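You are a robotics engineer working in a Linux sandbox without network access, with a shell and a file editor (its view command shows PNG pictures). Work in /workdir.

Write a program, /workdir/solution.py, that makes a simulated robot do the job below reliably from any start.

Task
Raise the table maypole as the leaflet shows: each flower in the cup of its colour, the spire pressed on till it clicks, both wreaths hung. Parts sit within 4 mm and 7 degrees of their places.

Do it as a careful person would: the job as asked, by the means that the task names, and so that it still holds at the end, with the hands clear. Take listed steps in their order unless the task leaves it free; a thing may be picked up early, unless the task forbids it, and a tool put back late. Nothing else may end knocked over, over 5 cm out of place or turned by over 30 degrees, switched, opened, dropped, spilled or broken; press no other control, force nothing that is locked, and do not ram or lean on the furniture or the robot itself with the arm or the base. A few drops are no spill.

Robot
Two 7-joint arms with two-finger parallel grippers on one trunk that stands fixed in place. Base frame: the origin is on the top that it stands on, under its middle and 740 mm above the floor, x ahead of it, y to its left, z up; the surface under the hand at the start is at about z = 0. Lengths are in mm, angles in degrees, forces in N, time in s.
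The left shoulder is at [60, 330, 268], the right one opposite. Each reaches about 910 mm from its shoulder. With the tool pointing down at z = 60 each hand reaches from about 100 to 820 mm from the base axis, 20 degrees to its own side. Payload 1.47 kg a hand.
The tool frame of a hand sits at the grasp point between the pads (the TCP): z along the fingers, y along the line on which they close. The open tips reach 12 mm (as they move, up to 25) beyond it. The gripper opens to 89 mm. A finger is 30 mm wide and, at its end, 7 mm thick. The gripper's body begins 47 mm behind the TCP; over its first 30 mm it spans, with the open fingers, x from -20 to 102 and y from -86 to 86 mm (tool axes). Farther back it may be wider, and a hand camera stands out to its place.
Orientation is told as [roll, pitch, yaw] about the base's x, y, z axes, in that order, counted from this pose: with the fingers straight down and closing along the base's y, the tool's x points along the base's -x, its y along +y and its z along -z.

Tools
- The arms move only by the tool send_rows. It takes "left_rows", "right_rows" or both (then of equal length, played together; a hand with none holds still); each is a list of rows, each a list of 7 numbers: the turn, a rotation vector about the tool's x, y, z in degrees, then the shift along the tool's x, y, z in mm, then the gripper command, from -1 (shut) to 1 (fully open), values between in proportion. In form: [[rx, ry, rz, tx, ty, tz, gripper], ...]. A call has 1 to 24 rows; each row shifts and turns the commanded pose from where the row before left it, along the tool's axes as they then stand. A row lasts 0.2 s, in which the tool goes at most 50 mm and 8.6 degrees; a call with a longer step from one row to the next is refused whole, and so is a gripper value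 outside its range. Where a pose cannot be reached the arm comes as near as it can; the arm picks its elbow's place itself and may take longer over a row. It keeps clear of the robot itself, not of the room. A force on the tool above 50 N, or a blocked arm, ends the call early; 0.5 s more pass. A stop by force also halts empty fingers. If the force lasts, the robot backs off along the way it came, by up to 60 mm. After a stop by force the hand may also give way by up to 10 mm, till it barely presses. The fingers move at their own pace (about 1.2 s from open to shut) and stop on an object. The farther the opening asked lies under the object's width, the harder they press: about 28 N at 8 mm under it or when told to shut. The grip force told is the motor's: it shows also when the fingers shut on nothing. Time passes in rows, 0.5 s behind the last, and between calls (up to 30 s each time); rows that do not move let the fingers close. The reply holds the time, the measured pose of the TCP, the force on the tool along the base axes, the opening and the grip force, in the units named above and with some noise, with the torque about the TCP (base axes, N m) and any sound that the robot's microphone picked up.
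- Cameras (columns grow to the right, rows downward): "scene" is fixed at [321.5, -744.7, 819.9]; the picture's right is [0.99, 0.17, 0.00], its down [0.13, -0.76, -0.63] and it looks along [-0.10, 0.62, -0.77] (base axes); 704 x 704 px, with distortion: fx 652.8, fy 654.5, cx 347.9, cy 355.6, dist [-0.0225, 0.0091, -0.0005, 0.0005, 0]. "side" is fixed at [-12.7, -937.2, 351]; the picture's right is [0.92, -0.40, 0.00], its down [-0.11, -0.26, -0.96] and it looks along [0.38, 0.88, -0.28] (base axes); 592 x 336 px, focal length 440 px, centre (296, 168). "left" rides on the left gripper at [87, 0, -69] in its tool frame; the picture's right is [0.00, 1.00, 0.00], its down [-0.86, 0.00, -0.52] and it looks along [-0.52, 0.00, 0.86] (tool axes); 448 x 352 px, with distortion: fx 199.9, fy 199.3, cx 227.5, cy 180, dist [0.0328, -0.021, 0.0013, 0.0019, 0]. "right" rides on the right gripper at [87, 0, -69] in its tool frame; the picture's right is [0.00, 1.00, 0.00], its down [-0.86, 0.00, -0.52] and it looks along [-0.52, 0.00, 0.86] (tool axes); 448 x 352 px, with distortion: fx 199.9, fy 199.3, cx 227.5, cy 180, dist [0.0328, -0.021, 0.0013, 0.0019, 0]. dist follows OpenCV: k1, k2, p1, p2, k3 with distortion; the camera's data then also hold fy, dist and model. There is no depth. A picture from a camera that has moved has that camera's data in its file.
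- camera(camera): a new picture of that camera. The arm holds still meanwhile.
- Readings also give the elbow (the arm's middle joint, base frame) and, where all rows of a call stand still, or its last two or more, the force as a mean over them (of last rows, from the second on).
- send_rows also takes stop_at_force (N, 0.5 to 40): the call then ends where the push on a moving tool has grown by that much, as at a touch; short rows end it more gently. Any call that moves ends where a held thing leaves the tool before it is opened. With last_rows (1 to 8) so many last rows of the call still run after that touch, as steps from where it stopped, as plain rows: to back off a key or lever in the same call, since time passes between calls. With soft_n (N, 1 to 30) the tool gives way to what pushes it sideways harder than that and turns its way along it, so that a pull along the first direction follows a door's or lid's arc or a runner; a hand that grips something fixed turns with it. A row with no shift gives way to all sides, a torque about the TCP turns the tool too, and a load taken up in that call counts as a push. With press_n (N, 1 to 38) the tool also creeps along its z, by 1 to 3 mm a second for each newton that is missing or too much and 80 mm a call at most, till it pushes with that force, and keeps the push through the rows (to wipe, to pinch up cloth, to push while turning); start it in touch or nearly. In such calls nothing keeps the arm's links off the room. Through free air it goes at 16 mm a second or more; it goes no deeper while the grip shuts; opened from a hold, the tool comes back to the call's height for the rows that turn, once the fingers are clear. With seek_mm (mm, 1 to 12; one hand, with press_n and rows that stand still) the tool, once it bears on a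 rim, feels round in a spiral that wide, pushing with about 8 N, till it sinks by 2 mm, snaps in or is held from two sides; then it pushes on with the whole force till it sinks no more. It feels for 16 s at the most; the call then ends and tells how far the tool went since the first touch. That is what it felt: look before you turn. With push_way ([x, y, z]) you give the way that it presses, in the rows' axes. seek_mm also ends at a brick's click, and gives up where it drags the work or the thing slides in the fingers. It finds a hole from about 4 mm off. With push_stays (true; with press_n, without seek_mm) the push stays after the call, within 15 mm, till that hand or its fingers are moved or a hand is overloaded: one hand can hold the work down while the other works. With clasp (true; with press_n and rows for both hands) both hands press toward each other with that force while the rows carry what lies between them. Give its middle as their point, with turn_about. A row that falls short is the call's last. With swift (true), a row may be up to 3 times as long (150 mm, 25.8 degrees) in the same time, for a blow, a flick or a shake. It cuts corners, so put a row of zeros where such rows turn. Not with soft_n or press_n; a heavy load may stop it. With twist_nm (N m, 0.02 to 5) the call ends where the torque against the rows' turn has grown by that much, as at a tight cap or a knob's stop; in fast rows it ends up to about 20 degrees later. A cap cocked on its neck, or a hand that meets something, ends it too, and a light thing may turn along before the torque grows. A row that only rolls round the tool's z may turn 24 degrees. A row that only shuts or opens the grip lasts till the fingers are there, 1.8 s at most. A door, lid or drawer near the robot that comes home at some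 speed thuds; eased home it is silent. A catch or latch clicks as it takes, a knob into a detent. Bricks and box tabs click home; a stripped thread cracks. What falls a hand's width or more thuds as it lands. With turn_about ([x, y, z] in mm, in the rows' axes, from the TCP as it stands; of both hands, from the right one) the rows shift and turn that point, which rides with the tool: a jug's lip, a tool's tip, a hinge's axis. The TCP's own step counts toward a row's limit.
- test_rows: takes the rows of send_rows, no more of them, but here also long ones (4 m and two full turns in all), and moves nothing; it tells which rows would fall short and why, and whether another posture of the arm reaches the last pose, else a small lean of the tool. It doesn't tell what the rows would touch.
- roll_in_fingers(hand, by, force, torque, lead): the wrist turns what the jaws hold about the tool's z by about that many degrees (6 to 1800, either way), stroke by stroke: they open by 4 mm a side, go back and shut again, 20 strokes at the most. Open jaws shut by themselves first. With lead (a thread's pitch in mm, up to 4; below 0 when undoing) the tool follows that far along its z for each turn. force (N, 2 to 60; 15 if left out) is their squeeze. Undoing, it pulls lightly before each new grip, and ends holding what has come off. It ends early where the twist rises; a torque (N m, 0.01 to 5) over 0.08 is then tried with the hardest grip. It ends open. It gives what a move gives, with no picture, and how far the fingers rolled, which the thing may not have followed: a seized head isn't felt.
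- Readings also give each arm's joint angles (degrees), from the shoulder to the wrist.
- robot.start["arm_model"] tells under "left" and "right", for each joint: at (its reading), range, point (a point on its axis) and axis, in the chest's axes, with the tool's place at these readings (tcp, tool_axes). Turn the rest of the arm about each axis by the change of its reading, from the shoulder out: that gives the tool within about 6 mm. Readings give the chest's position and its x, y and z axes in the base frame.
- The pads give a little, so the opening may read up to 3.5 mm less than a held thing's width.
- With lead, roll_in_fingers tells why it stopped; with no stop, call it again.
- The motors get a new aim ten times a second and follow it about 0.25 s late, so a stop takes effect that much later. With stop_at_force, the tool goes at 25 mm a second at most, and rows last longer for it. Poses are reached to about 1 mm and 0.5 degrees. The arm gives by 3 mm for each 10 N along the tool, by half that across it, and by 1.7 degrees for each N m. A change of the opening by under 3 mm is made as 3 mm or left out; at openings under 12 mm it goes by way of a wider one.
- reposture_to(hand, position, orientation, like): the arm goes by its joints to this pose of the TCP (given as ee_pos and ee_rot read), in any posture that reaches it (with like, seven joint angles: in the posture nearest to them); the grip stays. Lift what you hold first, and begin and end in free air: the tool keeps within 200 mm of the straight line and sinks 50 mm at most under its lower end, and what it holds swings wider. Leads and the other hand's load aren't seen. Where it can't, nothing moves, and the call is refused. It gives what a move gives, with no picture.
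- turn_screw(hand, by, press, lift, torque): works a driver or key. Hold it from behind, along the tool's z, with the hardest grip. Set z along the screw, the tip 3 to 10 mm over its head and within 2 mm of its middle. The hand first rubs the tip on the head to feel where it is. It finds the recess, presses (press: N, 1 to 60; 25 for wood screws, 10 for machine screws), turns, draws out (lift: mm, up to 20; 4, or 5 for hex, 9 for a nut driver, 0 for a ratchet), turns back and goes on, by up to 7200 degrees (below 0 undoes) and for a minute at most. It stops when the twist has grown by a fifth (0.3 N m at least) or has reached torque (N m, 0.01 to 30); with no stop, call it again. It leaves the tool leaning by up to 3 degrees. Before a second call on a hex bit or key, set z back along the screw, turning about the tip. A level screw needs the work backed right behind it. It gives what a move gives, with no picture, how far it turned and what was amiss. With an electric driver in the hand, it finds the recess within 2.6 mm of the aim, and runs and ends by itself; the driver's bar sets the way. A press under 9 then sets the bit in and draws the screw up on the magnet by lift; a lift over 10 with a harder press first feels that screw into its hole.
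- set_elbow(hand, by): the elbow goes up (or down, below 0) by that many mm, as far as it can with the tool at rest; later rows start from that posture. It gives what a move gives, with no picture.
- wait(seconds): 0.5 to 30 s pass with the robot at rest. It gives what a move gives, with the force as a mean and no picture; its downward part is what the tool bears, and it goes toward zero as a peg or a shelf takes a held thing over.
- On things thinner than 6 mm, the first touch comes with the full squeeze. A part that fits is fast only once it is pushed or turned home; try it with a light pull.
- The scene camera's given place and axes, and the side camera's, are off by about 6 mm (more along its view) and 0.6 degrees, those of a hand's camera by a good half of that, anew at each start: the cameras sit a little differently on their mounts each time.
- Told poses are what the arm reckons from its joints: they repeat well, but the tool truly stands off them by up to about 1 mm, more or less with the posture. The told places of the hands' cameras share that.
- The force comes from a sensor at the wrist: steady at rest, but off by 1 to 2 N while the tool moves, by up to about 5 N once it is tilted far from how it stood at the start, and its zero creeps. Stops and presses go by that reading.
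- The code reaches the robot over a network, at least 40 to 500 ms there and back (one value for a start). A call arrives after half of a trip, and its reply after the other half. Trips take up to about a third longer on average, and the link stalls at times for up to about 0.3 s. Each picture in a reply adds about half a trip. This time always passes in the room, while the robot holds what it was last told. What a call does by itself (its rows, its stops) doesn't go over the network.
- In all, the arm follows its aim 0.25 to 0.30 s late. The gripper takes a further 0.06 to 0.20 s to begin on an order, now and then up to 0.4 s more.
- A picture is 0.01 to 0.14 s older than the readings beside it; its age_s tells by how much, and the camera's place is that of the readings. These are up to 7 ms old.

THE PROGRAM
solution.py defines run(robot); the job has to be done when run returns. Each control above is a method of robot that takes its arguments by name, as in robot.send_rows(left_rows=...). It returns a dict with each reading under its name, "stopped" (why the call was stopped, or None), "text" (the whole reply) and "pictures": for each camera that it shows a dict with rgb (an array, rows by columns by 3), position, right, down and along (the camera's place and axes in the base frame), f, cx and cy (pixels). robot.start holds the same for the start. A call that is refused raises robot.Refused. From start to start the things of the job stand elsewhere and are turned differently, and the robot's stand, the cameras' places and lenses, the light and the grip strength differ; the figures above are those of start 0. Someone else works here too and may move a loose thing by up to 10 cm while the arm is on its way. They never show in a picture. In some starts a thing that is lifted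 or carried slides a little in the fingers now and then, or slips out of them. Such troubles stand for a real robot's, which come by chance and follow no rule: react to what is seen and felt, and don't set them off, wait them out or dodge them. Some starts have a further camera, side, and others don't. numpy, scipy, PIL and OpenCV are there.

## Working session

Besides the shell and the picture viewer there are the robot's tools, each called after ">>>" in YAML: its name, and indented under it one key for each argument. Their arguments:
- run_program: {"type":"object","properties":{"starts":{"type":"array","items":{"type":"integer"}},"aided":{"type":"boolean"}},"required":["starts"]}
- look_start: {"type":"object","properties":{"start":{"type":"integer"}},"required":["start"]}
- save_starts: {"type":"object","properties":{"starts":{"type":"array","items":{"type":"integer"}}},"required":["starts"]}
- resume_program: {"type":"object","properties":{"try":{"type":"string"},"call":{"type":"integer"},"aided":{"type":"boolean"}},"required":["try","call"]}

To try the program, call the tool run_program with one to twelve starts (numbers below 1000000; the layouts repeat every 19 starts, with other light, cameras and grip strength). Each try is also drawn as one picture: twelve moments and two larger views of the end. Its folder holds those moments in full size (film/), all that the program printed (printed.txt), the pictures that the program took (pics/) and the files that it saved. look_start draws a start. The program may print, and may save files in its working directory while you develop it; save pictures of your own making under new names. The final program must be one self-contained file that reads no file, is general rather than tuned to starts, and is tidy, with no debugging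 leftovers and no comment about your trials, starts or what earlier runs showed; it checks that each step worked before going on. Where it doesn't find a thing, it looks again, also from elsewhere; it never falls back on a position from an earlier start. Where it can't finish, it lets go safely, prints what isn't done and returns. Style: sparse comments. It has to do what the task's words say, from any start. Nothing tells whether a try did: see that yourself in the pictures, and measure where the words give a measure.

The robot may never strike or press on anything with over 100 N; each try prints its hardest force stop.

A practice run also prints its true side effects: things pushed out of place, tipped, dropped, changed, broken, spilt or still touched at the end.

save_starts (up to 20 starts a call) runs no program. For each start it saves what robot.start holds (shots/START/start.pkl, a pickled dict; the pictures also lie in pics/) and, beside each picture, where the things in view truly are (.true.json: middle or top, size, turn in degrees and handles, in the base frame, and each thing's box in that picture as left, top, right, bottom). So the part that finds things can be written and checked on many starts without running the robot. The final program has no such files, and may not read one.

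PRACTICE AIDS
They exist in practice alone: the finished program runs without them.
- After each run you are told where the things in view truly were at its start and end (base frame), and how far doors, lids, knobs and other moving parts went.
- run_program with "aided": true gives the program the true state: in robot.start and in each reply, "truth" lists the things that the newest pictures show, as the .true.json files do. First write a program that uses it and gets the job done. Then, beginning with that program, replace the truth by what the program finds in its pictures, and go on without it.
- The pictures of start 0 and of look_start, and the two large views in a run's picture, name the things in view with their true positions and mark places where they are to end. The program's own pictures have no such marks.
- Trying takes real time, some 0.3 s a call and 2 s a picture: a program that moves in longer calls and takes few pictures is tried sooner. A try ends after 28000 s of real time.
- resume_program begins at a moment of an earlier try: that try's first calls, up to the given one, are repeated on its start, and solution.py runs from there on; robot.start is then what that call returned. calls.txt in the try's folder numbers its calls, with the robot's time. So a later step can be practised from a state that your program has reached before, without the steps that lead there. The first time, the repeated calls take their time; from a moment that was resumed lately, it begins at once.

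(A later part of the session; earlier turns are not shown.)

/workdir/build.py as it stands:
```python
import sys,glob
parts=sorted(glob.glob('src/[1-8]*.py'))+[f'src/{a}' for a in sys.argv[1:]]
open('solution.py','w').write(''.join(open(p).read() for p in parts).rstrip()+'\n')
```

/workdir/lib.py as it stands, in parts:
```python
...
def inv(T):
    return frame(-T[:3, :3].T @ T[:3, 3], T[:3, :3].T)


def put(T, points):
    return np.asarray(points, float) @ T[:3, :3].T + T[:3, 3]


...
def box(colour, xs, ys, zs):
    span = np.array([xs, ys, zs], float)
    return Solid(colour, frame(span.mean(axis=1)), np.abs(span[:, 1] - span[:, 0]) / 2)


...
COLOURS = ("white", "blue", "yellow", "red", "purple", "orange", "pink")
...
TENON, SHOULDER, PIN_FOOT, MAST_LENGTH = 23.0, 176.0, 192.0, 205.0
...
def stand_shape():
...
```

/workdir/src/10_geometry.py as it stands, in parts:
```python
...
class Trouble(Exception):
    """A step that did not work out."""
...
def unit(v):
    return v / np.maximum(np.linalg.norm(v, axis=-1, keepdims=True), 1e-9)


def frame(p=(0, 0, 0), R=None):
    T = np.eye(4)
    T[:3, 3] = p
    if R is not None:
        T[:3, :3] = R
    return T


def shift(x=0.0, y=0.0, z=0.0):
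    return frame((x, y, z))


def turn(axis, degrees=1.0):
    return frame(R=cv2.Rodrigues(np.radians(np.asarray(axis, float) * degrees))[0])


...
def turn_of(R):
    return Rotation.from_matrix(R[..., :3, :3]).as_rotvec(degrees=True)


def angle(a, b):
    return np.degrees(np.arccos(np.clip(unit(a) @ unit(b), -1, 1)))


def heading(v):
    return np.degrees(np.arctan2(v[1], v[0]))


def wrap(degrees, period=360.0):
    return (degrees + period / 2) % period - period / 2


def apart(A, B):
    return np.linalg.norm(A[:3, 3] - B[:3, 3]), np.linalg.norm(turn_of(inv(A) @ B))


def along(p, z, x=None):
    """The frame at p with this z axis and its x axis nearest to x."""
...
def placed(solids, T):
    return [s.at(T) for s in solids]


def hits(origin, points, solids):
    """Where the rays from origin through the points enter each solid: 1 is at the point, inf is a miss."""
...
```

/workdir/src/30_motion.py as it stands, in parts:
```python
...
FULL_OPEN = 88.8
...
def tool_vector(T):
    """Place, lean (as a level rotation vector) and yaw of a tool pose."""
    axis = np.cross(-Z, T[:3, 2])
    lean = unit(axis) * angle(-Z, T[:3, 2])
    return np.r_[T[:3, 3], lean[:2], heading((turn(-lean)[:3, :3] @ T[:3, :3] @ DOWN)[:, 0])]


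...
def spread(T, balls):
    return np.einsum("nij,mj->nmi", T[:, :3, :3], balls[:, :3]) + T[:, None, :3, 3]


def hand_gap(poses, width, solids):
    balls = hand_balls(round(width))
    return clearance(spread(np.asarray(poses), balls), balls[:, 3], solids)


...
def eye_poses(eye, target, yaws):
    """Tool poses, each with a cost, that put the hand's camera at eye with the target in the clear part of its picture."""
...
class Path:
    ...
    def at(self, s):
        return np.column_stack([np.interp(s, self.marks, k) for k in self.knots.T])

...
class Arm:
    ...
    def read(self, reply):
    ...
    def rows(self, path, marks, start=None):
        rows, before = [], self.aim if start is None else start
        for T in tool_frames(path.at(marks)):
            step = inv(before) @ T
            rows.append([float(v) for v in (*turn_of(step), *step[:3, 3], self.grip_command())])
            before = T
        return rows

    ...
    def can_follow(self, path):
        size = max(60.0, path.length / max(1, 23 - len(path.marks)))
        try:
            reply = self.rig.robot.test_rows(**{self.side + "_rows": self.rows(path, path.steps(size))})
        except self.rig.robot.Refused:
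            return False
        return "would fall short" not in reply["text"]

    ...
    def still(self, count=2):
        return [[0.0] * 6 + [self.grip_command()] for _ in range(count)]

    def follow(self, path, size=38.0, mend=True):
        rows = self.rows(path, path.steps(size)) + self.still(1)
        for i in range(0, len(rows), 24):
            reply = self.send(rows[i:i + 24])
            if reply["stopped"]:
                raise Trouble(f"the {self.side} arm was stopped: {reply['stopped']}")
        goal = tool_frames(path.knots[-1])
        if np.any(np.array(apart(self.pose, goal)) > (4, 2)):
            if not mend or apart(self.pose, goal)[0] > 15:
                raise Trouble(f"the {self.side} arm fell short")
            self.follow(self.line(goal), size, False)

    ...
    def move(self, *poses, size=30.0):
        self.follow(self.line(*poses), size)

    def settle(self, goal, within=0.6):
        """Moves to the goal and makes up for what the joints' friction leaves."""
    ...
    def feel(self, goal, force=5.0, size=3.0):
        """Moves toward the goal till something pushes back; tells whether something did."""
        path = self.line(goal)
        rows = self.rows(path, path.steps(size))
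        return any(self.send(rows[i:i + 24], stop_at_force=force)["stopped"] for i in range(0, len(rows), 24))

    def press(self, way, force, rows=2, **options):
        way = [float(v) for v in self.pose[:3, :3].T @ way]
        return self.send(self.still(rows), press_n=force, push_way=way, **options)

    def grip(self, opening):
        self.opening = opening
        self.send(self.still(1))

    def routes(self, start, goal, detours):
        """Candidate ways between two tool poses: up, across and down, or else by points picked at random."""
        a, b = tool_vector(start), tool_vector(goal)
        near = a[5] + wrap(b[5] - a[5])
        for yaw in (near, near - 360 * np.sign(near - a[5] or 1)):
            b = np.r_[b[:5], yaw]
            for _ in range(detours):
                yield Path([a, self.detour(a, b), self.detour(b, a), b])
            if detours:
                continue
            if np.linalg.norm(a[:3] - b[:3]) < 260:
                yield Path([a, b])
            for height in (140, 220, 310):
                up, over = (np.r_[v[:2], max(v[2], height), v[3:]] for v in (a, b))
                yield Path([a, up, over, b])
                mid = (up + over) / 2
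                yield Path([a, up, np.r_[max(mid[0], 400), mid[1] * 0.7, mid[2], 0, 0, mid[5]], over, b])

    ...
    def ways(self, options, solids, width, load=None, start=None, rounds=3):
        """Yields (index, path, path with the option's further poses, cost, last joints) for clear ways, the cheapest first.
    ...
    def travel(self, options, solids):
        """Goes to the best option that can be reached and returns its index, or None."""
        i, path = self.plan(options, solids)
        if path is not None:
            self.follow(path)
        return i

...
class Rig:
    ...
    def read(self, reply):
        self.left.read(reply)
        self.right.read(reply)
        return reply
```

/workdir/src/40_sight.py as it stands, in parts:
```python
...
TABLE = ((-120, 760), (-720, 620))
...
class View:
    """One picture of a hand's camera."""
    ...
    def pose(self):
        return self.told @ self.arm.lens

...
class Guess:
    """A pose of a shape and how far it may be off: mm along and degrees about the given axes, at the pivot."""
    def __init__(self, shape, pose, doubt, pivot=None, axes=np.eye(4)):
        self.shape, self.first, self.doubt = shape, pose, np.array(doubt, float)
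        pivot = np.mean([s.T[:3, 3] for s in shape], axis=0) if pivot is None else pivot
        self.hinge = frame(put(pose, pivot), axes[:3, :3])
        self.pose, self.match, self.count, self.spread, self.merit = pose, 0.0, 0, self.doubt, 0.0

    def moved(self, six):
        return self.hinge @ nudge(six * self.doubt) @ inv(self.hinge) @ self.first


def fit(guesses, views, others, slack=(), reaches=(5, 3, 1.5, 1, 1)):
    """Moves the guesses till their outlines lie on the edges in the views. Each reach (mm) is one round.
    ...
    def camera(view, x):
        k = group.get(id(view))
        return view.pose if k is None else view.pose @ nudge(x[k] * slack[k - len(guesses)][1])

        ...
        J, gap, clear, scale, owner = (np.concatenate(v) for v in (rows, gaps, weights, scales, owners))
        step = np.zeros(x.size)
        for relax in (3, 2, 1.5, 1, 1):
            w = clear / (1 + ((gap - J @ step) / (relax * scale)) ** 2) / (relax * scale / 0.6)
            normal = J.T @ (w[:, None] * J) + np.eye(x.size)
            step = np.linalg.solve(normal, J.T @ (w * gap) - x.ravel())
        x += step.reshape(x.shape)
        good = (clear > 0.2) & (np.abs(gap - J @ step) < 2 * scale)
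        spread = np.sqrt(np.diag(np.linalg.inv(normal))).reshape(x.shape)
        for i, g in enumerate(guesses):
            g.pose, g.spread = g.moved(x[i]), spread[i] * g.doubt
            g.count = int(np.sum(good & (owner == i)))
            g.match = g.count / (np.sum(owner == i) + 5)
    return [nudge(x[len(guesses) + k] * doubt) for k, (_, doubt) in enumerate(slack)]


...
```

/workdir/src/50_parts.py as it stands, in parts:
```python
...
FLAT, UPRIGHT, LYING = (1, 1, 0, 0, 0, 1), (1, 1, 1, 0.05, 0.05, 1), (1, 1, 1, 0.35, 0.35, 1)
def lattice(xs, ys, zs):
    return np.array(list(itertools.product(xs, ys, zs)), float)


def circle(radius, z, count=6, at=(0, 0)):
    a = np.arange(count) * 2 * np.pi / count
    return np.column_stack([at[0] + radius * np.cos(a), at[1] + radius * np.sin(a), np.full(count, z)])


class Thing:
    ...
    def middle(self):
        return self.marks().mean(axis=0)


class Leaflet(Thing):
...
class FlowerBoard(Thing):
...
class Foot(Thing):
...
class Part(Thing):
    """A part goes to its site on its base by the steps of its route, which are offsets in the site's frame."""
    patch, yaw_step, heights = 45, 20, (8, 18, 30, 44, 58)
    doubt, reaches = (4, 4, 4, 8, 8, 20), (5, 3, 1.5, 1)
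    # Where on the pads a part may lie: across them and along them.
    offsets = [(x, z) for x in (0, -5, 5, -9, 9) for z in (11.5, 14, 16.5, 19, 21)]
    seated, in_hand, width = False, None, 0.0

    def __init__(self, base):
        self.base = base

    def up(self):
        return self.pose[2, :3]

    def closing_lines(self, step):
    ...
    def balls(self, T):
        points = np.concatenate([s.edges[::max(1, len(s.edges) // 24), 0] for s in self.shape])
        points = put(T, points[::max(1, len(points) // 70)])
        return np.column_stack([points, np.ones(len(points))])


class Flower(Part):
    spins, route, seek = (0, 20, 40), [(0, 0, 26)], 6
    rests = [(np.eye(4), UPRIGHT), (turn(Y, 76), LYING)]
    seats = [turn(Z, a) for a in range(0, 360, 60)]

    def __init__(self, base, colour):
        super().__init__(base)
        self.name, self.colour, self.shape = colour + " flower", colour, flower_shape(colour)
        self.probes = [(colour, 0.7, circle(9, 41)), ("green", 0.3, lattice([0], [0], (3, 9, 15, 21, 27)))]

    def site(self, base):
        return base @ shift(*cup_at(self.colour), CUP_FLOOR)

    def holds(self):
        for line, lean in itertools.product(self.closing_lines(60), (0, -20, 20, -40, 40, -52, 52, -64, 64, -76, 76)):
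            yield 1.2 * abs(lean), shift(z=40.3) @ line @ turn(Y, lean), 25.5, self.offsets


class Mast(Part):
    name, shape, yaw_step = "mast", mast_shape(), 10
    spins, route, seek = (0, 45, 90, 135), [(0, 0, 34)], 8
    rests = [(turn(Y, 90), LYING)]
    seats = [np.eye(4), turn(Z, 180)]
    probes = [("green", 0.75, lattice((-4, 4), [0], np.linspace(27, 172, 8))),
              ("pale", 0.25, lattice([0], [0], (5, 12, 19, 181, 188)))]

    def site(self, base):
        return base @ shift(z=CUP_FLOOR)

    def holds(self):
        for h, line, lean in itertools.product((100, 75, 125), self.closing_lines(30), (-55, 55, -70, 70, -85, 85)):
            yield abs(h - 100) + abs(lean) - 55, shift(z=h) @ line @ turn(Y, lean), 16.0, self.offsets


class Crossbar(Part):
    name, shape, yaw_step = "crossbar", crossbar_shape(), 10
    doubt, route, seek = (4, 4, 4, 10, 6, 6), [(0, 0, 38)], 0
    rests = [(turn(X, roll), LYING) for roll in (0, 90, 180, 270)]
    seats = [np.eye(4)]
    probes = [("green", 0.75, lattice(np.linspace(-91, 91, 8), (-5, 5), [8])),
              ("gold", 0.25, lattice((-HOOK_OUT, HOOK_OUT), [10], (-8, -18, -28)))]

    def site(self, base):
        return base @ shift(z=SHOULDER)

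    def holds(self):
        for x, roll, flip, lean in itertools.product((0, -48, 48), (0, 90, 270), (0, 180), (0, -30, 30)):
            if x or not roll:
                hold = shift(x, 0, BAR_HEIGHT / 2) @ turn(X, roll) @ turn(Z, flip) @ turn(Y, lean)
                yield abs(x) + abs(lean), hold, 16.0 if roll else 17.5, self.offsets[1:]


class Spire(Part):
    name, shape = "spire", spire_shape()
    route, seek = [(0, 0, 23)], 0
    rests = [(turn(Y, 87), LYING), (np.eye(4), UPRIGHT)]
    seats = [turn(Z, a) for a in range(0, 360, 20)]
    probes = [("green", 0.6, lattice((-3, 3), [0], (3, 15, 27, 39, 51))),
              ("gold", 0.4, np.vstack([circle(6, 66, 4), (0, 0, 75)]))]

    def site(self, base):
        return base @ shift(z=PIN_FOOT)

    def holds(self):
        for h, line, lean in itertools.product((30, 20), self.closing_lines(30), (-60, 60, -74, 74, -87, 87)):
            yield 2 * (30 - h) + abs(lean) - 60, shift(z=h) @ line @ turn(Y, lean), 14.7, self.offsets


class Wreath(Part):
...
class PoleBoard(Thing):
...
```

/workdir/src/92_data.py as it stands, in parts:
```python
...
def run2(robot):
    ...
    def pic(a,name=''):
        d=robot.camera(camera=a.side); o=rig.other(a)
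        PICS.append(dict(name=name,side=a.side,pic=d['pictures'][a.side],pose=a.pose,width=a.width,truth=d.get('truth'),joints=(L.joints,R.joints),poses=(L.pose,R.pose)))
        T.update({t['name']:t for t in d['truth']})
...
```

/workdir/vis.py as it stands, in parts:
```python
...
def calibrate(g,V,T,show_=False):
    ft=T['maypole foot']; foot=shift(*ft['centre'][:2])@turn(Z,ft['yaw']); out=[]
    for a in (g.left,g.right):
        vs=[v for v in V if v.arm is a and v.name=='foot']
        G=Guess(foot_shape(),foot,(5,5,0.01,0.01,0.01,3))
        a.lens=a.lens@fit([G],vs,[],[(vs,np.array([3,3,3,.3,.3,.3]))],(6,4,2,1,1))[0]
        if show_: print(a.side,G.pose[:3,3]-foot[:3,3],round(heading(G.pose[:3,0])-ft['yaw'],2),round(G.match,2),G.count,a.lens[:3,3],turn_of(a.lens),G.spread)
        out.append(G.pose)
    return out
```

```bash
cd /workdir && cat > src/60_scene.py <<'E'

# ---------------------------------------------------------------- looking round

# Eye and target of the left hand's survey; the right hand's is its mirror image.
SURVEY = (((280, 420, 440), (330, 400, 0)), ((380, 300, 440), (470, 220, 0)), ((300, 140, 470), (520, -40, 50)),
          ((250, 240, 440), (200, 230, 0)), ((230, 90, 440), (90, 80, 0)))
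# Bearing, distance and height of the eye from the foot, and the hand's yaw.
CALIBRATION = ((180, 70, 260, 0), (250, 70, 195, 70), (110, 70, 195, -70), (180, 130, 200, 0), (0, 30, 330, 0))
MOUNT_DOUBT = np.array([4, 4, 5, 0.4, 0.4, 0.4])
ARM_DOUBT = np.array([1.5, 1.5, 1.5, 0.15, 0.15, 0.15])


class Scene:
    """What is known of the table."""

    def __init__(self, rig):
        self.rig, self.stand = rig, stand_shape()
        self.leaflet, self.foot, self.flower_board, self.pole_board = Leaflet(), Foot(), FlowerBoard(), PoleBoard()
        self.flowers = [Flower(self.foot, c) for c in COLOURS]
        self.mast = Mast(self.foot)
        self.bar, self.spire = Crossbar(self.mast), Spire(self.mast)
        self.wreaths = [Wreath(self.bar, -1), Wreath(self.bar, 1)]
        self.furniture = [self.leaflet, self.foot, self.flower_board, self.pole_board]
        self.parts = self.flowers + [self.mast, self.bar, self.spire] + self.wreaths

    def fixed(self, *but):
        return self.stand + [s for t in self.furniture if t not in but for s in t.solids()]

    def loose(self, *but):
        return [s for p in self.parts if p not in but and p.in_hand is None for s in p.solids()]

    def solids(self, *but):
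        return self.fixed(*but) + self.loose(*but)

    def obstacles(self):
        """What the hands must keep off: also the room where things not yet found may stand."""
        if any(t.pose is None for t in self.furniture + self.parts):
            return self.solids() + [box(None, (150, TABLE[0][1]), TABLE[1], (0, 280 if self.leaflet.pose is None else 70))]
        return self.solids()

    def snap(self, arm):
        return View(self.rig.robot.camera(camera=arm.side)["pictures"][arm.side], arm)

    def look(self, arm, eyes, target, yaws=range(0, 360, 30), also=()):
        """A view of the target from the best of the (cost, eye) that can be reached, or None."""
        solids, now = self.obstacles() + list(also), tool_vector(arm.aim)
        options = [(cost + c, T, []) for cost, eye in eyes for c, T in eye_poses(eye, target, yaws)]
        options.sort(key=lambda o: o[0] + 0.15 * np.linalg.norm(o[1][:3, 3] - now[:3]) + 0.3 * abs(wrap(tool_vector(o[1])[5] - now[5])))
        gaps = hand_gap([T for _, T, _ in options[:600]], arm.width, solids + self.rig.other(arm).solids()) if options else []
        options = [o for o, gap in zip(options, gaps) if gap > 18]
        for batch in (options[:16], options[16:200:4], options[200::8]):
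            if arm.travel(batch, solids) is not None:
                return self.snap(arm)
        return None

    def look_at(self, arm, marks, count, far=175, rises=(50, 65), but=(), also=()):
        """Views of the marks from places well apart, where as few as may be are hidden."""
        target, views = marks.mean(axis=0), []
        screens = self.solids(*but) + self.rig.other(arm).solids()
        rays = [put(turn(Z, a) @ turn(Y, -rise), X) for a in self.rig.dice.uniform(0, 20) + np.arange(0, 360, 20) for rise in rises]
        hidden = [np.mean(hits(target + far * ray, marks, screens).min(axis=1) < 0.97) for ray in rays]
        for _ in range(count):
            eyes = []
            for ray, share in zip(rays, hidden):
                parallax = min([90 - abs(90 - angle(ray, v.pose[:3, 3] - target)) for v in views], default=90)
                if parallax > 20 and share < 0.8:
                    eyes.append((200 * share + 2.5 * max(0, 55 - parallax), target + far * ray))
            view = self.look(arm, eyes, target, also=also)
            views += [view] if view else []
        return views

    def park(self, *arms):
        for arm in arms:
            arm.park(self.obstacles())

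    def survey(self, arm, jitter=0.0):
        self.park(self.rig.other(arm))
        arm.open_wide()
        views = []
        for eye, target in np.array(SURVEY) * (1, arm.sign, 1):
            eye, target = (p + self.rig.dice.normal(0, jitter, 3) * (1, 1, 0) for p in (eye, target))
            views.append(self.look(arm, [(0, eye), (30, eye + (70, 0, 0))], target))
        return [v for v in views if v]

    def calibrate(self, arm):
        """Finds how the camera sits on the hand, from views of the foot with the hand turned different ways."""
        self.park(self.rig.other(arm))
        target, views = put(self.foot.pose, (0, 0, 30)), []
        for extra in (35, -10, 80):
            for bearing, out, height, yaw in CALIBRATION:
                eye = target + put(turn(Z, bearing + arm.sign * extra), (out, 0, height))
                views.append(self.look(arm, [(0, eye)], target, yaw + arm.sign * extra + np.array([0, 15, -15])))
            views = [v for v in views if v]
            guess = Guess(self.foot.shape, self.foot.pose, (6, 6, 0.01, 0.01, 0.01, 3))
            lens, = fit([guess], views, self.solids(self.foot), [(views, MOUNT_DOUBT)], (9, 6, 4, 2, 1, 1))
            if guess.match > 0.55 and len(views) >= 4:
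                arm.lens, self.foot.pose = arm.lens @ lens, guess.pose
                return views
            self.find(self.foot, views, self.foot.middle())
        raise Trouble(f"the {arm.side} camera could not be calibrated")

    def find(self, thing, views, spot=None, radius=160.0, merit=0.22):
        """Looks for the thing in the views and tells whether it is there."""
        guess = recognise(thing, views, self.solids(thing), spot, radius) if views else None
        if guess is None or guess.merit < merit:
            return False
        self.put_at(thing, guess.pose)
        return True

    def put_at(self, thing, pose):
        """Notes a new pose; what is seated on the thing goes along."""
        for part in self.parts:
            if part.seated and part.base is thing:
                self.put_at(part, pose @ inv(thing.pose) @ part.pose)
        thing.pose = pose

    def explore(self):
        arms, views = (self.rig.right, self.rig.left), []
        for arm in arms:
            arm.move(shift(z=max(0, 335 - arm.aim[2, 3])) @ arm.aim)
        for jitter in (0, 50, 70):
            views += [v for arm in arms for v in self.survey(arm, jitter)]
            if all([self.find(thing, views, merit=0.15) for thing in self.furniture]):
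                break
        else:
            raise Trouble("not found: " + ", ".join(t.name for t in self.furniture if t.pose is None))
        for arm in arms[::-1]:
            views += self.calibrate(arm)
        for thing in (self.leaflet, self.flower_board, self.pole_board):
            guess = Guess(thing.looks, thing.pose, np.array(FLAT) * thing.doubt + 0.01)
            fit([guess], views, self.solids(thing), reaches=thing.reaches)
            thing.pose = guess.pose
        for part, (_, T) in zip([self.mast, self.bar] + self.wreaths, self.pole_board.load):
            part.pose = self.pole_board.pose @ T
        for part in [self.spire] + self.flowers:
            self.find(part, views)
        for part in self.parts:
            if part.pose is None:
                self.hunt(part)

    def nearest_arms(self, point):
        return sorted((self.rig.left, self.rig.right), key=lambda arm: -arm.sign * (point[1] + 100))

    def hunt(self, thing, spot=None):
        """Looks for a thing that is not where it was: round the spot, then all over the table."""
        arms = [a for a in self.nearest_arms(Y * 300 if spot is None else spot) if a.load is None]
        if thing is not self.foot:
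            thing.pose = None
        views = []
        if spot is not None:
            self.park(self.rig.other(arms[0]))
            arms[0].open_wide()
            views = self.look_at(arms[0], circle(90, 20, 8, spot[:2]), 3, 340, (60, 75))
            if self.find(thing, views, spot, 220, 0.3):
                return
        for jitter, arm in itertools.product((20, 60, 90), arms):
            views += self.survey(arm, jitter)
            if self.find(thing, views):
                return
        raise Trouble(f"the {thing.name} was not found")

    def inspect(self, arm, part):
        """Measures a loose part from near by, and what stands close to it."""
        self.park(self.rig.other(arm))
        arm.open_wide()
        for _ in range(3):
            spot, marks = part.middle(), part.marks()
            views = self.look_at(arm, marks, 3, 160 + 0.25 * np.ptp(marks, axis=0).max(), but=[part])
            if len(views) < 2:
                return False
            if not self.find(part, views, spot, 40, 0.3):
                self.hunt(part, spot)
            elif np.linalg.norm(part.middle() - spot) < 40:
                return True
        return False

    def refit(self, arm, views, *parts):
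        """Measures the foot, the pole as far as it stands and the parts, as this arm reckons; returns their guesses."""
        slack = [([v], ARM_DOUBT) for v in views if v.arm is not arm]
        pole = [p for p in (self.mast, self.bar, self.spire) if p.seated]
        things = list(dict.fromkeys([self.foot, *pole, *parts]))
        others = self.solids(*things)
        if pole:
            shape = [s for p in pole for s in placed(p.shape, inv(self.mast.pose) @ p.pose)]
            whole = Guess(shape, self.mast.pose, (0.5, 0.5, 0.5, 3, 3, 3), pivot=(0, 0, 10))
            foot = Guess(self.foot.shape, self.foot.pose, (2, 2, 0.5, 0.01, 0.01, 1.5))
            fit([whole, foot], views, others + [s for p in parts if p not in pole for s in p.solids()], slack, (14, 9, 5, 3))
            if whole.match > 0.3:
                self.put_at(self.mast, whole.pose)
        guesses = {}
        for thing in things:
            if thing is self.foot:
                guesses[thing] = Guess(thing.shape, thing.pose, (2, 2, 0.7, 0.05, 0.05, 1.5))
            elif thing.in_hand is None:
                guesses[thing] = Guess(thing.shape, thing.pose, (2, 2, 2, 3, 3, 3))
            else:
                guesses[thing] = Guess(thing.shape, thing.pose, (2, 1, 3, 2, 4, 2), put(inv(thing.in_hand), (0, 0, 15)), arm.pose)
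        fit(list(guesses.values()), views, others, slack, (6, 4, 2.5, 1.5, 1, 1))
        for thing, guess in guesses.items():
            if guess.match > 0.35:
                self.put_at(thing, guess.pose)
        return guesses
E
cat > src/70_job.py <<'E'

# ---------------------------------------------------------------- the job

PLAY = 14.0
HOVER = shift(z=55)


class Job:
    def __init__(self, robot):
        self.rig = Rig(robot)
        self.scene = Scene(self.rig)
        self.clicked = False

    def steps(self, part, seat, in_hand):
        """The tool's poses along the part's route, the last at its site."""
        site = part.site(part.base.pose)
        return [site @ shift(*offset) @ seat @ inv(in_hand) for offset in part.route + [(0, 0, 0)]]

    def seat_options(self, part, in_hand, width):
        routes = np.array([self.steps(part, seat, in_hand) for seat in part.seats])
        routes = routes[routes[:, -1, 2, 2] < 0.15]
        if not len(routes):
            return []
        poses = np.concatenate([routes, (routes[:, 1:] + routes[:, :-1]) / 2, routes[:, -1:] @ shift(z=-25)], axis=1)
        gaps = hand_gap(poses.reshape(-1, 4, 4), width + PLAY, self.scene.solids(part)).reshape(len(routes), -1).min(axis=1)
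        return [(8 * max(0, 14 - gap) + max(0, angle(route[0, :3, 2], -Z) - 35), route[0], list(route[1:]))
                for route, gap in zip(routes, gaps) if gap > 2]

    def grip_options(self, part):
        """(cost, tool pose, width) for each hold that the fingers can get at."""
        fixed, loose, options = self.scene.fixed(), self.scene.loose(part), []
        for width, choices in part.grips():
            costs, poses = np.array([c for c, _ in choices]), part.pose @ np.array([G for _, G in choices])
            hard = np.minimum(hand_gap(poses, width, fixed), hand_gap(poses, width + PLAY, fixed))
            costs += np.where(hard > 1, 10 * np.maximum(0, 3 - hard), np.inf)
            k = costs.argmin()
            if np.isfinite(costs[k]):
                descent = [shift(z=z) @ poses[k] for z in (0, 14, 28, 42)]
                soft = hand_gap(descent, width + PLAY, loose).min()
                if soft > 2 and hand_gap(descent, width + PLAY, fixed).min() > 1 and hand_gap(descent, width + PLAY, part.solids()).min() > 3:
                    options.append((costs[k] + 10 * max(0, 12 - soft), poses[k], width))
        return options

    def plan_grip(self, arm, part):
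        """The grip that serves best both for taking the part and for setting it in: (path, tool pose, width) or None."""
        grips, seats, plans = self.grip_options(part), {}, []
        options = [(cost, HOVER @ T, [T, HOVER @ T]) for cost, T, _ in grips]
        widest, solids = max([g[2] for g in grips], default=0) + PLAY, self.scene.solids(part)
        for i, path, whole, cost, joints in arm.ways(options, self.scene.obstacles(), widest):
            if plans and (len(seats) > 14 or cost > min(p[0] for p in plans) - 30):
                break
            _, T, width = grips[i]
            in_hand = inv(T) @ part.pose
            if i not in seats:
                seats[i] = self.seat_options(part, in_hand, width)
            onward = next(arm.ways(seats[i], solids, width, part.balls(in_hand), (HOVER @ T, joints), 1), None)
            if onward and arm.can_follow(whole):
                plans.append((cost + onward[3], path, T, width))
            seats[i] = [] if onward else seats[i][:0]
        return min(plans, key=lambda p: p[0])[1:] if plans else None

    def fetch(self, part):
        """Takes the part up and returns the arm that holds it."""
        for arm in self.scene.nearest_arms(part.middle()):
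            if not self.scene.inspect(arm, part):
                continue
            plan = self.plan_grip(arm, part)
            if plan is None:
                self.scene.park(arm)
                plan = self.plan_grip(arm, part)
            if plan:
                self.take(arm, part, *plan)
                return arm
        raise Trouble(f"no way to take the {part.name}")

    def take(self, arm, part, path, grasp, width):
        in_hand = inv(grasp) @ part.pose
        arm.grip(width + PLAY)
        arm.follow(path)
        guess = Guess(part.shape, part.pose, (0.8, 0.8, 0.5, 0.5, 0.5, 1))
        fit([guess], [self.scene.snap(arm)], self.scene.solids(part), reaches=(3, 1.5, 1))
        if guess.match < 0.35:
            raise Trouble(f"the {part.name} is not under the hand")
        part.pose, grasp = guess.pose, guess.pose @ inv(in_hand)
        if arm.creep(grasp, (12, 4)) and apart(arm.pose, grasp)[0] > 3:
            arm.move(HOVER @ arm.aim)
            raise Trouble(f"the fingers met something on the way to the {part.name}")
        arm.grip(0)
        if not -4 < arm.width - width < 3:
            arm.grip(width + PLAY)
            arm.move(HOVER @ arm.aim)
            raise Trouble(f"the fingers missed the {part.name}")
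        in_hand[[0, 2], 3] = (inv(arm.pose) @ part.pose)[[0, 2], 3]
        arm.load, part.in_hand, part.width, part.home = part, in_hand, width, part.pose
        part.seated = False
        arm.move(HOVER @ arm.aim, size=12.0)

    def measure(self, arm, part, views):
        """Measures the held part and its site, with the hand's own camera and the other views given."""
        part.pose = arm.pose @ part.in_hand
        guesses = self.scene.refit(arm, [self.scene.snap(arm)] + views, part)
        part.in_hand = inv(arm.pose) @ part.pose
        foot = guesses[self.scene.foot]
        if foot.total > 150 and foot.match < 0.3:
            self.scene.hunt(self.scene.foot, self.scene.foot.middle())
            raise Trouble("the foot has been moved")
        return min(guesses[part].match, guesses[part.base].match) > 0.35

    def watch(self, arm, part):
        """The other hand's views of the held part and its site."""
        other, site = self.rig.other(arm), part.site(part.base.pose)
        part.pose = arm.pose @ part.in_hand
        marks = part.marks()
        marks = marks[np.argsort(np.linalg.norm(marks - site[:3, 3], axis=1))[:6]]
        sink = put(site, (0, 0, 0)) - put(site, part.route[0])
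        room = part.solids() + [s for way in (sink, sink - 45 * arm.pose[:3, 2]) for s in placed(arm.solids(), frame(way))]
        other.open_wide()
        return self.scene.look_at(other, np.vstack([marks, put(site, lattice([0], [0], (14, 18, 22, 26)))]), 2, 190,
                                  (10, 25, 40), [part.base], room)

    def miss(self, part):
        """The nearest seat, and the part's pose from there."""
        site = part.site(part.base.pose)
        seat = min(part.seats, key=lambda S: apart(site @ S, part.pose)[1])
        return seat, inv(site) @ part.pose @ inv(seat)

    def set_in(self, arm, part):
        """Brings the held part to its site and leaves it there."""
        other, watched = self.rig.other(arm), not isinstance(part, Flower) or part.home[2, 2] < 0.9
        for _ in range(8):
            options = self.seat_options(part, part.in_hand, part.width)
            if arm.travel(options, self.scene.obstacles()) is None:
                self.scene.park(other)
                if arm.travel(options, self.scene.obstacles()) is None:
                    break
            seen = self.measure(arm, part, self.watch(arm, part) if watched else [])
            steps = self.steps(part, self.miss(part)[0], part.in_hand)
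            if seen and np.all(np.array(apart(arm.pose, steps[0])) < ((12, 8) if watched else (4, 4))):
                if self.push_home(arm, part, steps):
                    self.measure(arm, part, [self.scene.snap(other)] if watched else [])
                    if abs(self.miss(part)[1][2, 3]) < 5:
                        return self.finish(arm, part)
                arm.move(*[frame(T[:3, 3] - steps[-1][:3, 3]) @ steps[-1] for T in steps[-2::-1]], size=10.0)
            watched = True
        raise Trouble(f"the {part.name} would not go in")

    def push_home(self, arm, part, steps):
        """Follows the route and tells whether the part got to its end."""
        hover, entry, goal = steps
        up = unit(entry[:3, 3] - goal[:3, 3])
        arm.settle(hover)
        if arm.creep(entry, (5,)):
            return False
        arm.feel(frame(goal[:3, 3] - entry[:3, 3] + up * (0.5 if isinstance(part, Wreath) else -4)) @ arm.aim)
        if part.seek and (arm.pose[:3, 3] - goal[:3, 3]) @ up > 4:
            arm.press(-up, part.seek, seek_mm=4)
            arm.press(-up, 1.5)
        return (arm.pose[:3, 3] - goal[:3, 3]) @ up < 5

    def finish(self, arm, part):
        scene = self.scene
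        if part is scene.spire:
            for force in (10, 15, 20):
                self.clicked = "snap" in arm.press(-scene.mast.pose[:3, 2], force, rows=5).get("heard", "")
                if self.clicked:
                    break
            arm.press(-Z, 1.5)
        if part in (scene.mast, scene.bar):
            self.straighten(arm, part)
        self.let_go(arm, part)
        part.seated = True

    def straighten(self, arm, part):
        """Turns the held mast or crossbar about the mast's lower end till it stands true to the foot."""
        mast = self.scene.mast
        true = frame(put(mast.pose, (0, 0, TENON / 2)), self.scene.foot.pose[:3, :3]) @ shift(z=-TENON / 2)
        true = true if part is mast else part.site(true)
        goal = min((true @ seat for seat in part.seats), key=lambda T: apart(T, part.pose)[1]) @ inv(part.in_hand)
        goal[2, 3] += 0.3
        arm.feel(goal, 8)
        part.pose = arm.pose @ part.in_hand

    def let_go(self, arm, part):
        part.pose = arm.pose @ part.in_hand
        arm.grip(part.width + PLAY)
        arm.load, part.in_hand = None, None
        arm.move(arm.aim @ shift(z=-48), size=12.0)

    def sits(self, part, guess):
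        miss = self.miss(part)[1]
        return guess.match > 0.35 and np.linalg.norm(miss[:3, 3]) < 4 and angle(miss[:3, 2], Z) < 10

    def confirm(self, arm, part):
        """Checks that the part has stayed at its site."""
        scene = self.scene
        views = [scene.snap(arm)] + ([] if isinstance(part, Flower) else [scene.snap(self.rig.other(arm))])
        if self.sits(part, scene.refit(arm, views, part)[part]):
            return
        arm.open_wide(scene.solids())
        if not self.sits(part, scene.refit(arm, scene.look_at(arm, part.marks(), 3, 200, (20, 35, 50), [part]), part)[part]):
            part.seated = False
            raise Trouble(f"the {part.name} did not stay")

    def install(self, part):
        for _ in range(6):
            try:
                arm = next((a for a in (self.rig.left, self.rig.right) if a.load is part), None) or self.fetch(part)
                self.set_in(arm, part)
                return self.confirm(arm, part)
            except Trouble as trouble:
                print(trouble)
                self.recover(part)
        raise Trouble(f"the {part.name} could not be put in place")

    def recover(self, part):
        for arm in (self.rig.left, self.rig.right):
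            if arm.load is part and arm.width < part.width - 5:
                arm.load, part.in_hand = None, None
                self.scene.hunt(part, arm.pose[:3, 3])

    def run(self):
        self.scene.explore()
        for part in self.scene.parts:
            self.install(part)
        self.scene.park(self.rig.left, self.rig.right)


def run(robot):
    job = Job(robot)
    try:
        job.run()
    except Trouble as trouble:
        print(trouble)
E
python - <<'E'
s=open('src/30_motion.py').read()
s=s.replace('''    def press(self''','''    def creep(self, goal, stops):
        """Feels its way to the goal and makes up for sideways drift at each stop (mm short of it); tells whether it touched."""
        way, drift = unit(goal[:3, 3] - self.aim[:3, 3]), np.zeros(3)
        for short in (*stops, 0):
            if self.feel(frame(drift - short * way) @ goal):
                return True
            drift += 0.8 * (goal[:3, 3] - short * way - self.pose[:3, 3])
        return False

    def press(self''')
s=s.replace('''    def routes(self''','''    def open_wide(self, solids=()):
        if self.load is None and self.opening < FULL_OPEN and hand_gap([self.pose], FULL_OPEN, solids)[0] > 5:
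            self.grip(FULL_OPEN)

    def routes(self''')
s=s.replace("rows = self.rows(path, path.steps(size))\n        return any(","rows = self.rows(path, path.steps(size)) + self.still(1)\n        return any(")
open('src/30_motion.py','w').write(s)
s=open('src/40_sight.py').read()
s=s.replace("self.pose, self.match, self.count, self.spread, self.merit = pose, 0.0, 0, self.doubt, 0.0","self.pose, self.match, self.total, self.merit = pose, 0.0, 0, 0.0")
s=s.replace('''        spread = np.sqrt(np.diag(np.linalg.inv(normal))).reshape(x.shape)
        for i, g in enumerate(guesses):
            g.pose, g.spread = g.moved(x[i]), spread[i] * g.doubt
            g.count = int(np.sum(good & (owner == i)))
            g.match = g.count / (np.sum(owner == i) + 5)
''','''        for i, g in enumerate(guesses):
            g.pose, g.total = g.moved(x[i]), np.sum(owner == i)
            g.match = np.sum(good & (owner == i)) / (g.total + 5)
''')
open('src/40_sight.py','w').write(s)
s=open('src/50_parts.py').read()
s=s.replace('[(0, 0, 26)]','[(0, 0, 28), (0, 0, 16.5)]').replace('[(0, 0, 34)]','[(0, 0, 36), (0, 0, 25)]').replace('[(0, 0, 38)]','[(0, 0, 38), (0, 0, 18.5)]').replace('[(0, 0, 23)]','[(0, 0, 25), (0, 0, 15.5)]')
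s=s.replace("else 17.5, self.offsets[1:]","else 17.5, self.offsets[2:]").replace("seated, in_hand, width = False, None, 0.0","seated, in_hand, width, home = False, None, 0.0, None")
open('src/50_parts.py','w').write(s)
s=open('src/60_scene.py').read()
s=s.replace('arm.open_wide()','arm.open_wide(self.solids())').replace('arms[0].open_wide()','arms[0].open_wide(self.solids())')
s=s.replace('''        solids, now = self.obstacles() + list(also), tool_vector(arm.aim)
''','''        solids, now = self.obstacles() + list(also), tool_vector(arm.aim)
        arm.open_wide(solids)
''').replace('        arm.open_wide(self.solids())\n','').replace('            arms[0].open_wide(self.solids())\n','')
open('src/60_scene.py','w').write(s)
s=open('src/70_job.py').read()
s=s.replace('        other.open_wide()\n','').replace('        arm.open_wide(scene.solids())\n','')
open('src/70_job.py','w').write(s)
s=open('src/30_motion.py').read()
s=s.replace('def open_wide(self, solids=()):','def open_wide(self, solids):')
open('src/30_motion.py','w').write(s)
s=open('vis.py').read()
s=s.replace(',G.count,a.lens[:3,3],turn_of(a.lens),G.spread)',',a.lens[:3,3],turn_of(a.lens))')
open('vis.py','w').write(s)
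E
cat > src/95_log.py <<'E'


import pickle, time, traceback
np.set_printoptions(precision=1, suppress=True, linewidth=200)
LOG, SNAPS, TRUTH, STATE = open('log.txt', 'w'), [], [], {}
CENTRE = {Flower: (0, 0, 23), Mast: (0, 0, 102.5), Crossbar: (0, 0, -9.5), Spire: (0, 0, 41), Wreath: (0, 0, 0), Foot: (0, 0, 21.5)}
def log(*a):
    print('%5.0f %4.0f #%d' % (STATE.get('t', 0), time.process_time(), STATE.get('n', 0)), *a, file=LOG, flush=True)
def err(p):
    if p.pose is None or type(p) not in CENTRE: return ''
    c = put(p.pose, CENTRE[type(p)]); w = p.name.split()
    ts = [t for t in TRUTH if all(k in t['name'] for k in w) and 'board' not in t['name'] and 'centre' in t]
    if not ts: return '%s@%s' % (p.name, c)
    t = min(ts, key=lambda t: np.linalg.norm(c - t['centre']))
    return '%s@%s err%s tilt %.1f/%s yaw %.0f/%s' % (p.name, np.round(c), c - t['centre'], angle(p.pose[:3, 2], Z), t.get('tilt'), heading(p.pose[:3, 0]), t.get('yaw'))
def hook(cls, name, after):
    f = getattr(cls, name)
    def g(self, *a, **k):
        try: r = f(self, *a, **k)
        except Trouble as e:
            log('TROUBLE in', name, e); raise
        after(self, r, *a, **k); return r
    setattr(cls, name, g)
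class Tap:
    def __init__(s, r): s.r = r; s.start = r.start; s.Refused = r.Refused
    def __getattr__(s, n):
        def f(**k):
            STATE['n'] = STATE.get('n', 0) + 1
            d = getattr(s.r, n)(**k)
            if 'time' in d: STATE['t'] = d['time']
            if n == 'camera':
                TRUTH[:] = d.get('truth', []); STATE['pic'] = d['pictures'][k['camera']]
            if d.get('heard'): log('   heard', d['heard'])
            if d.get('stopped') and 'stop_at_force' not in k or 'left the' in str(d.get('stopped')): log('   stopped', n, d['stopped'])
            if n == 'reposture_to': log('   reposture', k['hand'])
            return d
        return f
def snapped(s, v, arm):
    v.index = len(SNAPS); g = s.rig
    SNAPS.append(dict(side=arm.side, pic=STATE['pic'], joints=(g.left.joints, g.right.joints), poses=(g.left.pose, g.right.pose), widths=(g.left.width, g.right.width),
                      lens=(g.left.lens, g.right.lens), things=[(t.pose, getattr(t, 'seated', None), getattr(t, 'in_hand', None)) for t in s.furniture + s.parts], truth=list(TRUTH)))
ids = lambda vs: [v.index for v in vs]
hook(Scene, 'snap', snapped)
hook(Scene, 'look', lambda s, r, arm, eyes, target, *a, **k: r or log('   no look', arm.side, len(eyes), target))
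hook(Scene, 'calibrate', lambda s, r, arm: log('calib', arm.side, ids(r), arm.lens[:3, 3], turn_of(arm.lens), err(s.foot)))
_rec = recognise
def recognise(thing, views, *a):
    g = _rec(thing, views, *a); STATE['g'] = g; return g
hook(Scene, 'find', lambda s, r, t, vs, *a, **k: log('find', t.name, r, ids(vs)[-4:], STATE['g'] and '%.2f %.2f' % (STATE['g'].merit, STATE['g'].match), err(t) or t.pose is not None and (t.pose[:2, 3], round(heading(t.pose[:3, 0])))))
hook(Scene, 'refit', lambda s, r, arm, vs, *p: [log('  refit', ids(vs), '%.2f/%d' % (g.match, g.total), err(t), np.array(apart(g.first, g.pose))) for t, g in r.items()])
hook(Job, 'plan_grip', lambda s, r, arm, p: log('grip', arm.side, r and (tool_vector(r[1]), put(inv(r[1]), p.middle()))))
hook(Job, 'take', lambda s, r, arm, p, *a: log('took', p.name, arm.width, arm.joints))
hook(Job, 'push_home', lambda s, r, arm, p, st: log('  push', r, tool_vector(st[-1]), arm.pose[:3, 3] - st[-1][:3, 3], arm.force))
hook(Job, 'measure', lambda s, r, arm, p, vs: log('  miss', r, s.miss(p)[1][:3, 3], turn_of(s.miss(p)[1])))
hook(Job, 'confirm', lambda s, r, arm, p: log('DONE', p.name, s.miss(p)[1][:3, 3], turn_of(s.miss(p)[1])))
hook(Arm, 'creep', lambda s, r, goal, stops: log('   creep', r, s.pose[:3, 3] - goal[:3, 3]))
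hook(Arm, 'press', lambda s, r, way, force, **k: log('   press', force, k, s.pose[:3, 3], s.force, [l for l in r['text'].split('\n') if 'seek' in l or 'sank' in l or 'felt' in l]))
for n in ('set_in', 'fetch', 'recover', 'install', 'finish'): hook(Job, n, lambda *a, **k: None)
_run = run
def run(robot):
    try: _run(Tap(robot))
    except Exception: log(traceback.format_exc()); raise
    finally: pickle.dump(SNAPS, open('snaps.pkl', 'wb'))
E
python build.py 95_log.py && python -c "import solution"; df -h /workdir | tail -1; du -sh runs
```

```text
/dev/vda        252G  1.9G   80G   3% /
359M	runs
```

>>> run_program:
  starts: [7]
  aided: true

```text
start 7: the program ran to its end; ended at 469 s after 381 calls; force stops 0; side effects: none; picture: runs/015_start7/film.png
truly, at the start (base frame, mm): maypole foot middle [365.0, -73.0, 22.0], turned 57.0 degrees; white wooden flower middle [479.0, 168.0, 32.0], turned -128.0 degrees; blue wooden flower middle [322.0, 187.0, 32.0], turned 116.0 degrees; yellow wooden flower middle [382.0, 201.0, 32.0], turned -133.0 degrees; red wooden flower middle [216.0, 228.0, 23.0], turned -143.0 degrees; purple wooden flower middle [406.0, 140.0, 32.0], turned 165.0 degrees; orange wooden flower middle [440.0, 275.0, 32.0], turned 95.0 degrees; pink wooden flower middle [203.0, 317.0, 23.0], turned -98.0 degrees; maypole mast middle [277.0, -385.0, 25.0], turned 180.0 degrees; crossbar middle [346.0, -382.0, 45.0], turned -90.0 degrees; wooden wreath middle [436.0, -327.0, 37.0], turned -90.0 degrees; wooden wreath middle [436.0, -437.0, 37.0], turned -90.0 degrees; maypole spire middle [488.0, 233.0, 19.0], turned 74.0 degrees; flower board middle [391.0, 218.0, 12.0], turned -90.0 degrees; maypole leaflet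 middle [648.0, -82.0, 133.0], turned -90.0 degrees; pole board middle [391.0, -382.0, 27.0], turned -90.0 degrees
truly, at the end (base frame, mm): maypole foot middle [364.0, -74.0, 22.0], turned 56.0 degrees; white wooden flower middle [412.0, -106.0, 44.0], turned 176.0 degrees; blue wooden flower middle [419.0, -56.0, 44.0], turned 116.0 degrees; yellow wooden flower middle [384.0, -20.0, 44.0], turned 176.0 degrees; red wooden flower middle [334.0, -24.0, 44.0], turned -124.0 degrees; purple wooden flower middle [307.0, -65.0, 44.0], turned 117.0 degrees; orange wooden flower middle [321.0, -113.0, 44.0], turned -3.0 degrees; pink wooden flower middle [369.0, -132.0, 44.0], turned -63.0 degrees; maypole mast middle [364.0, -74.0, 124.0], turned -124.0 degrees; crossbar middle [346.0, -382.0, 45.0], turned -90.0 degrees; wooden wreath middle [436.0, -327.0, 37.0], turned -90.0 degrees; wooden wreath middle [436.0, -437.0, 37.0], turned -90.0 degrees; maypole spire middle [488.0, 233.0, 19.0], turned 74.0 degrees; flower board middle [391.0, 218.0, 12.0], turned -90.0 degrees; maypole leaflet middle [648.0, -82.0, 133.0], turned -90.0 degrees; pole board middle [391.0, -382.0, 27.0], turned -90.0 degrees
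the left arm fell short
the left arm fell short
the left arm fell short
the left arm fell short
the left arm fell short
the left arm fell short
the crossbar could not be put in place
```

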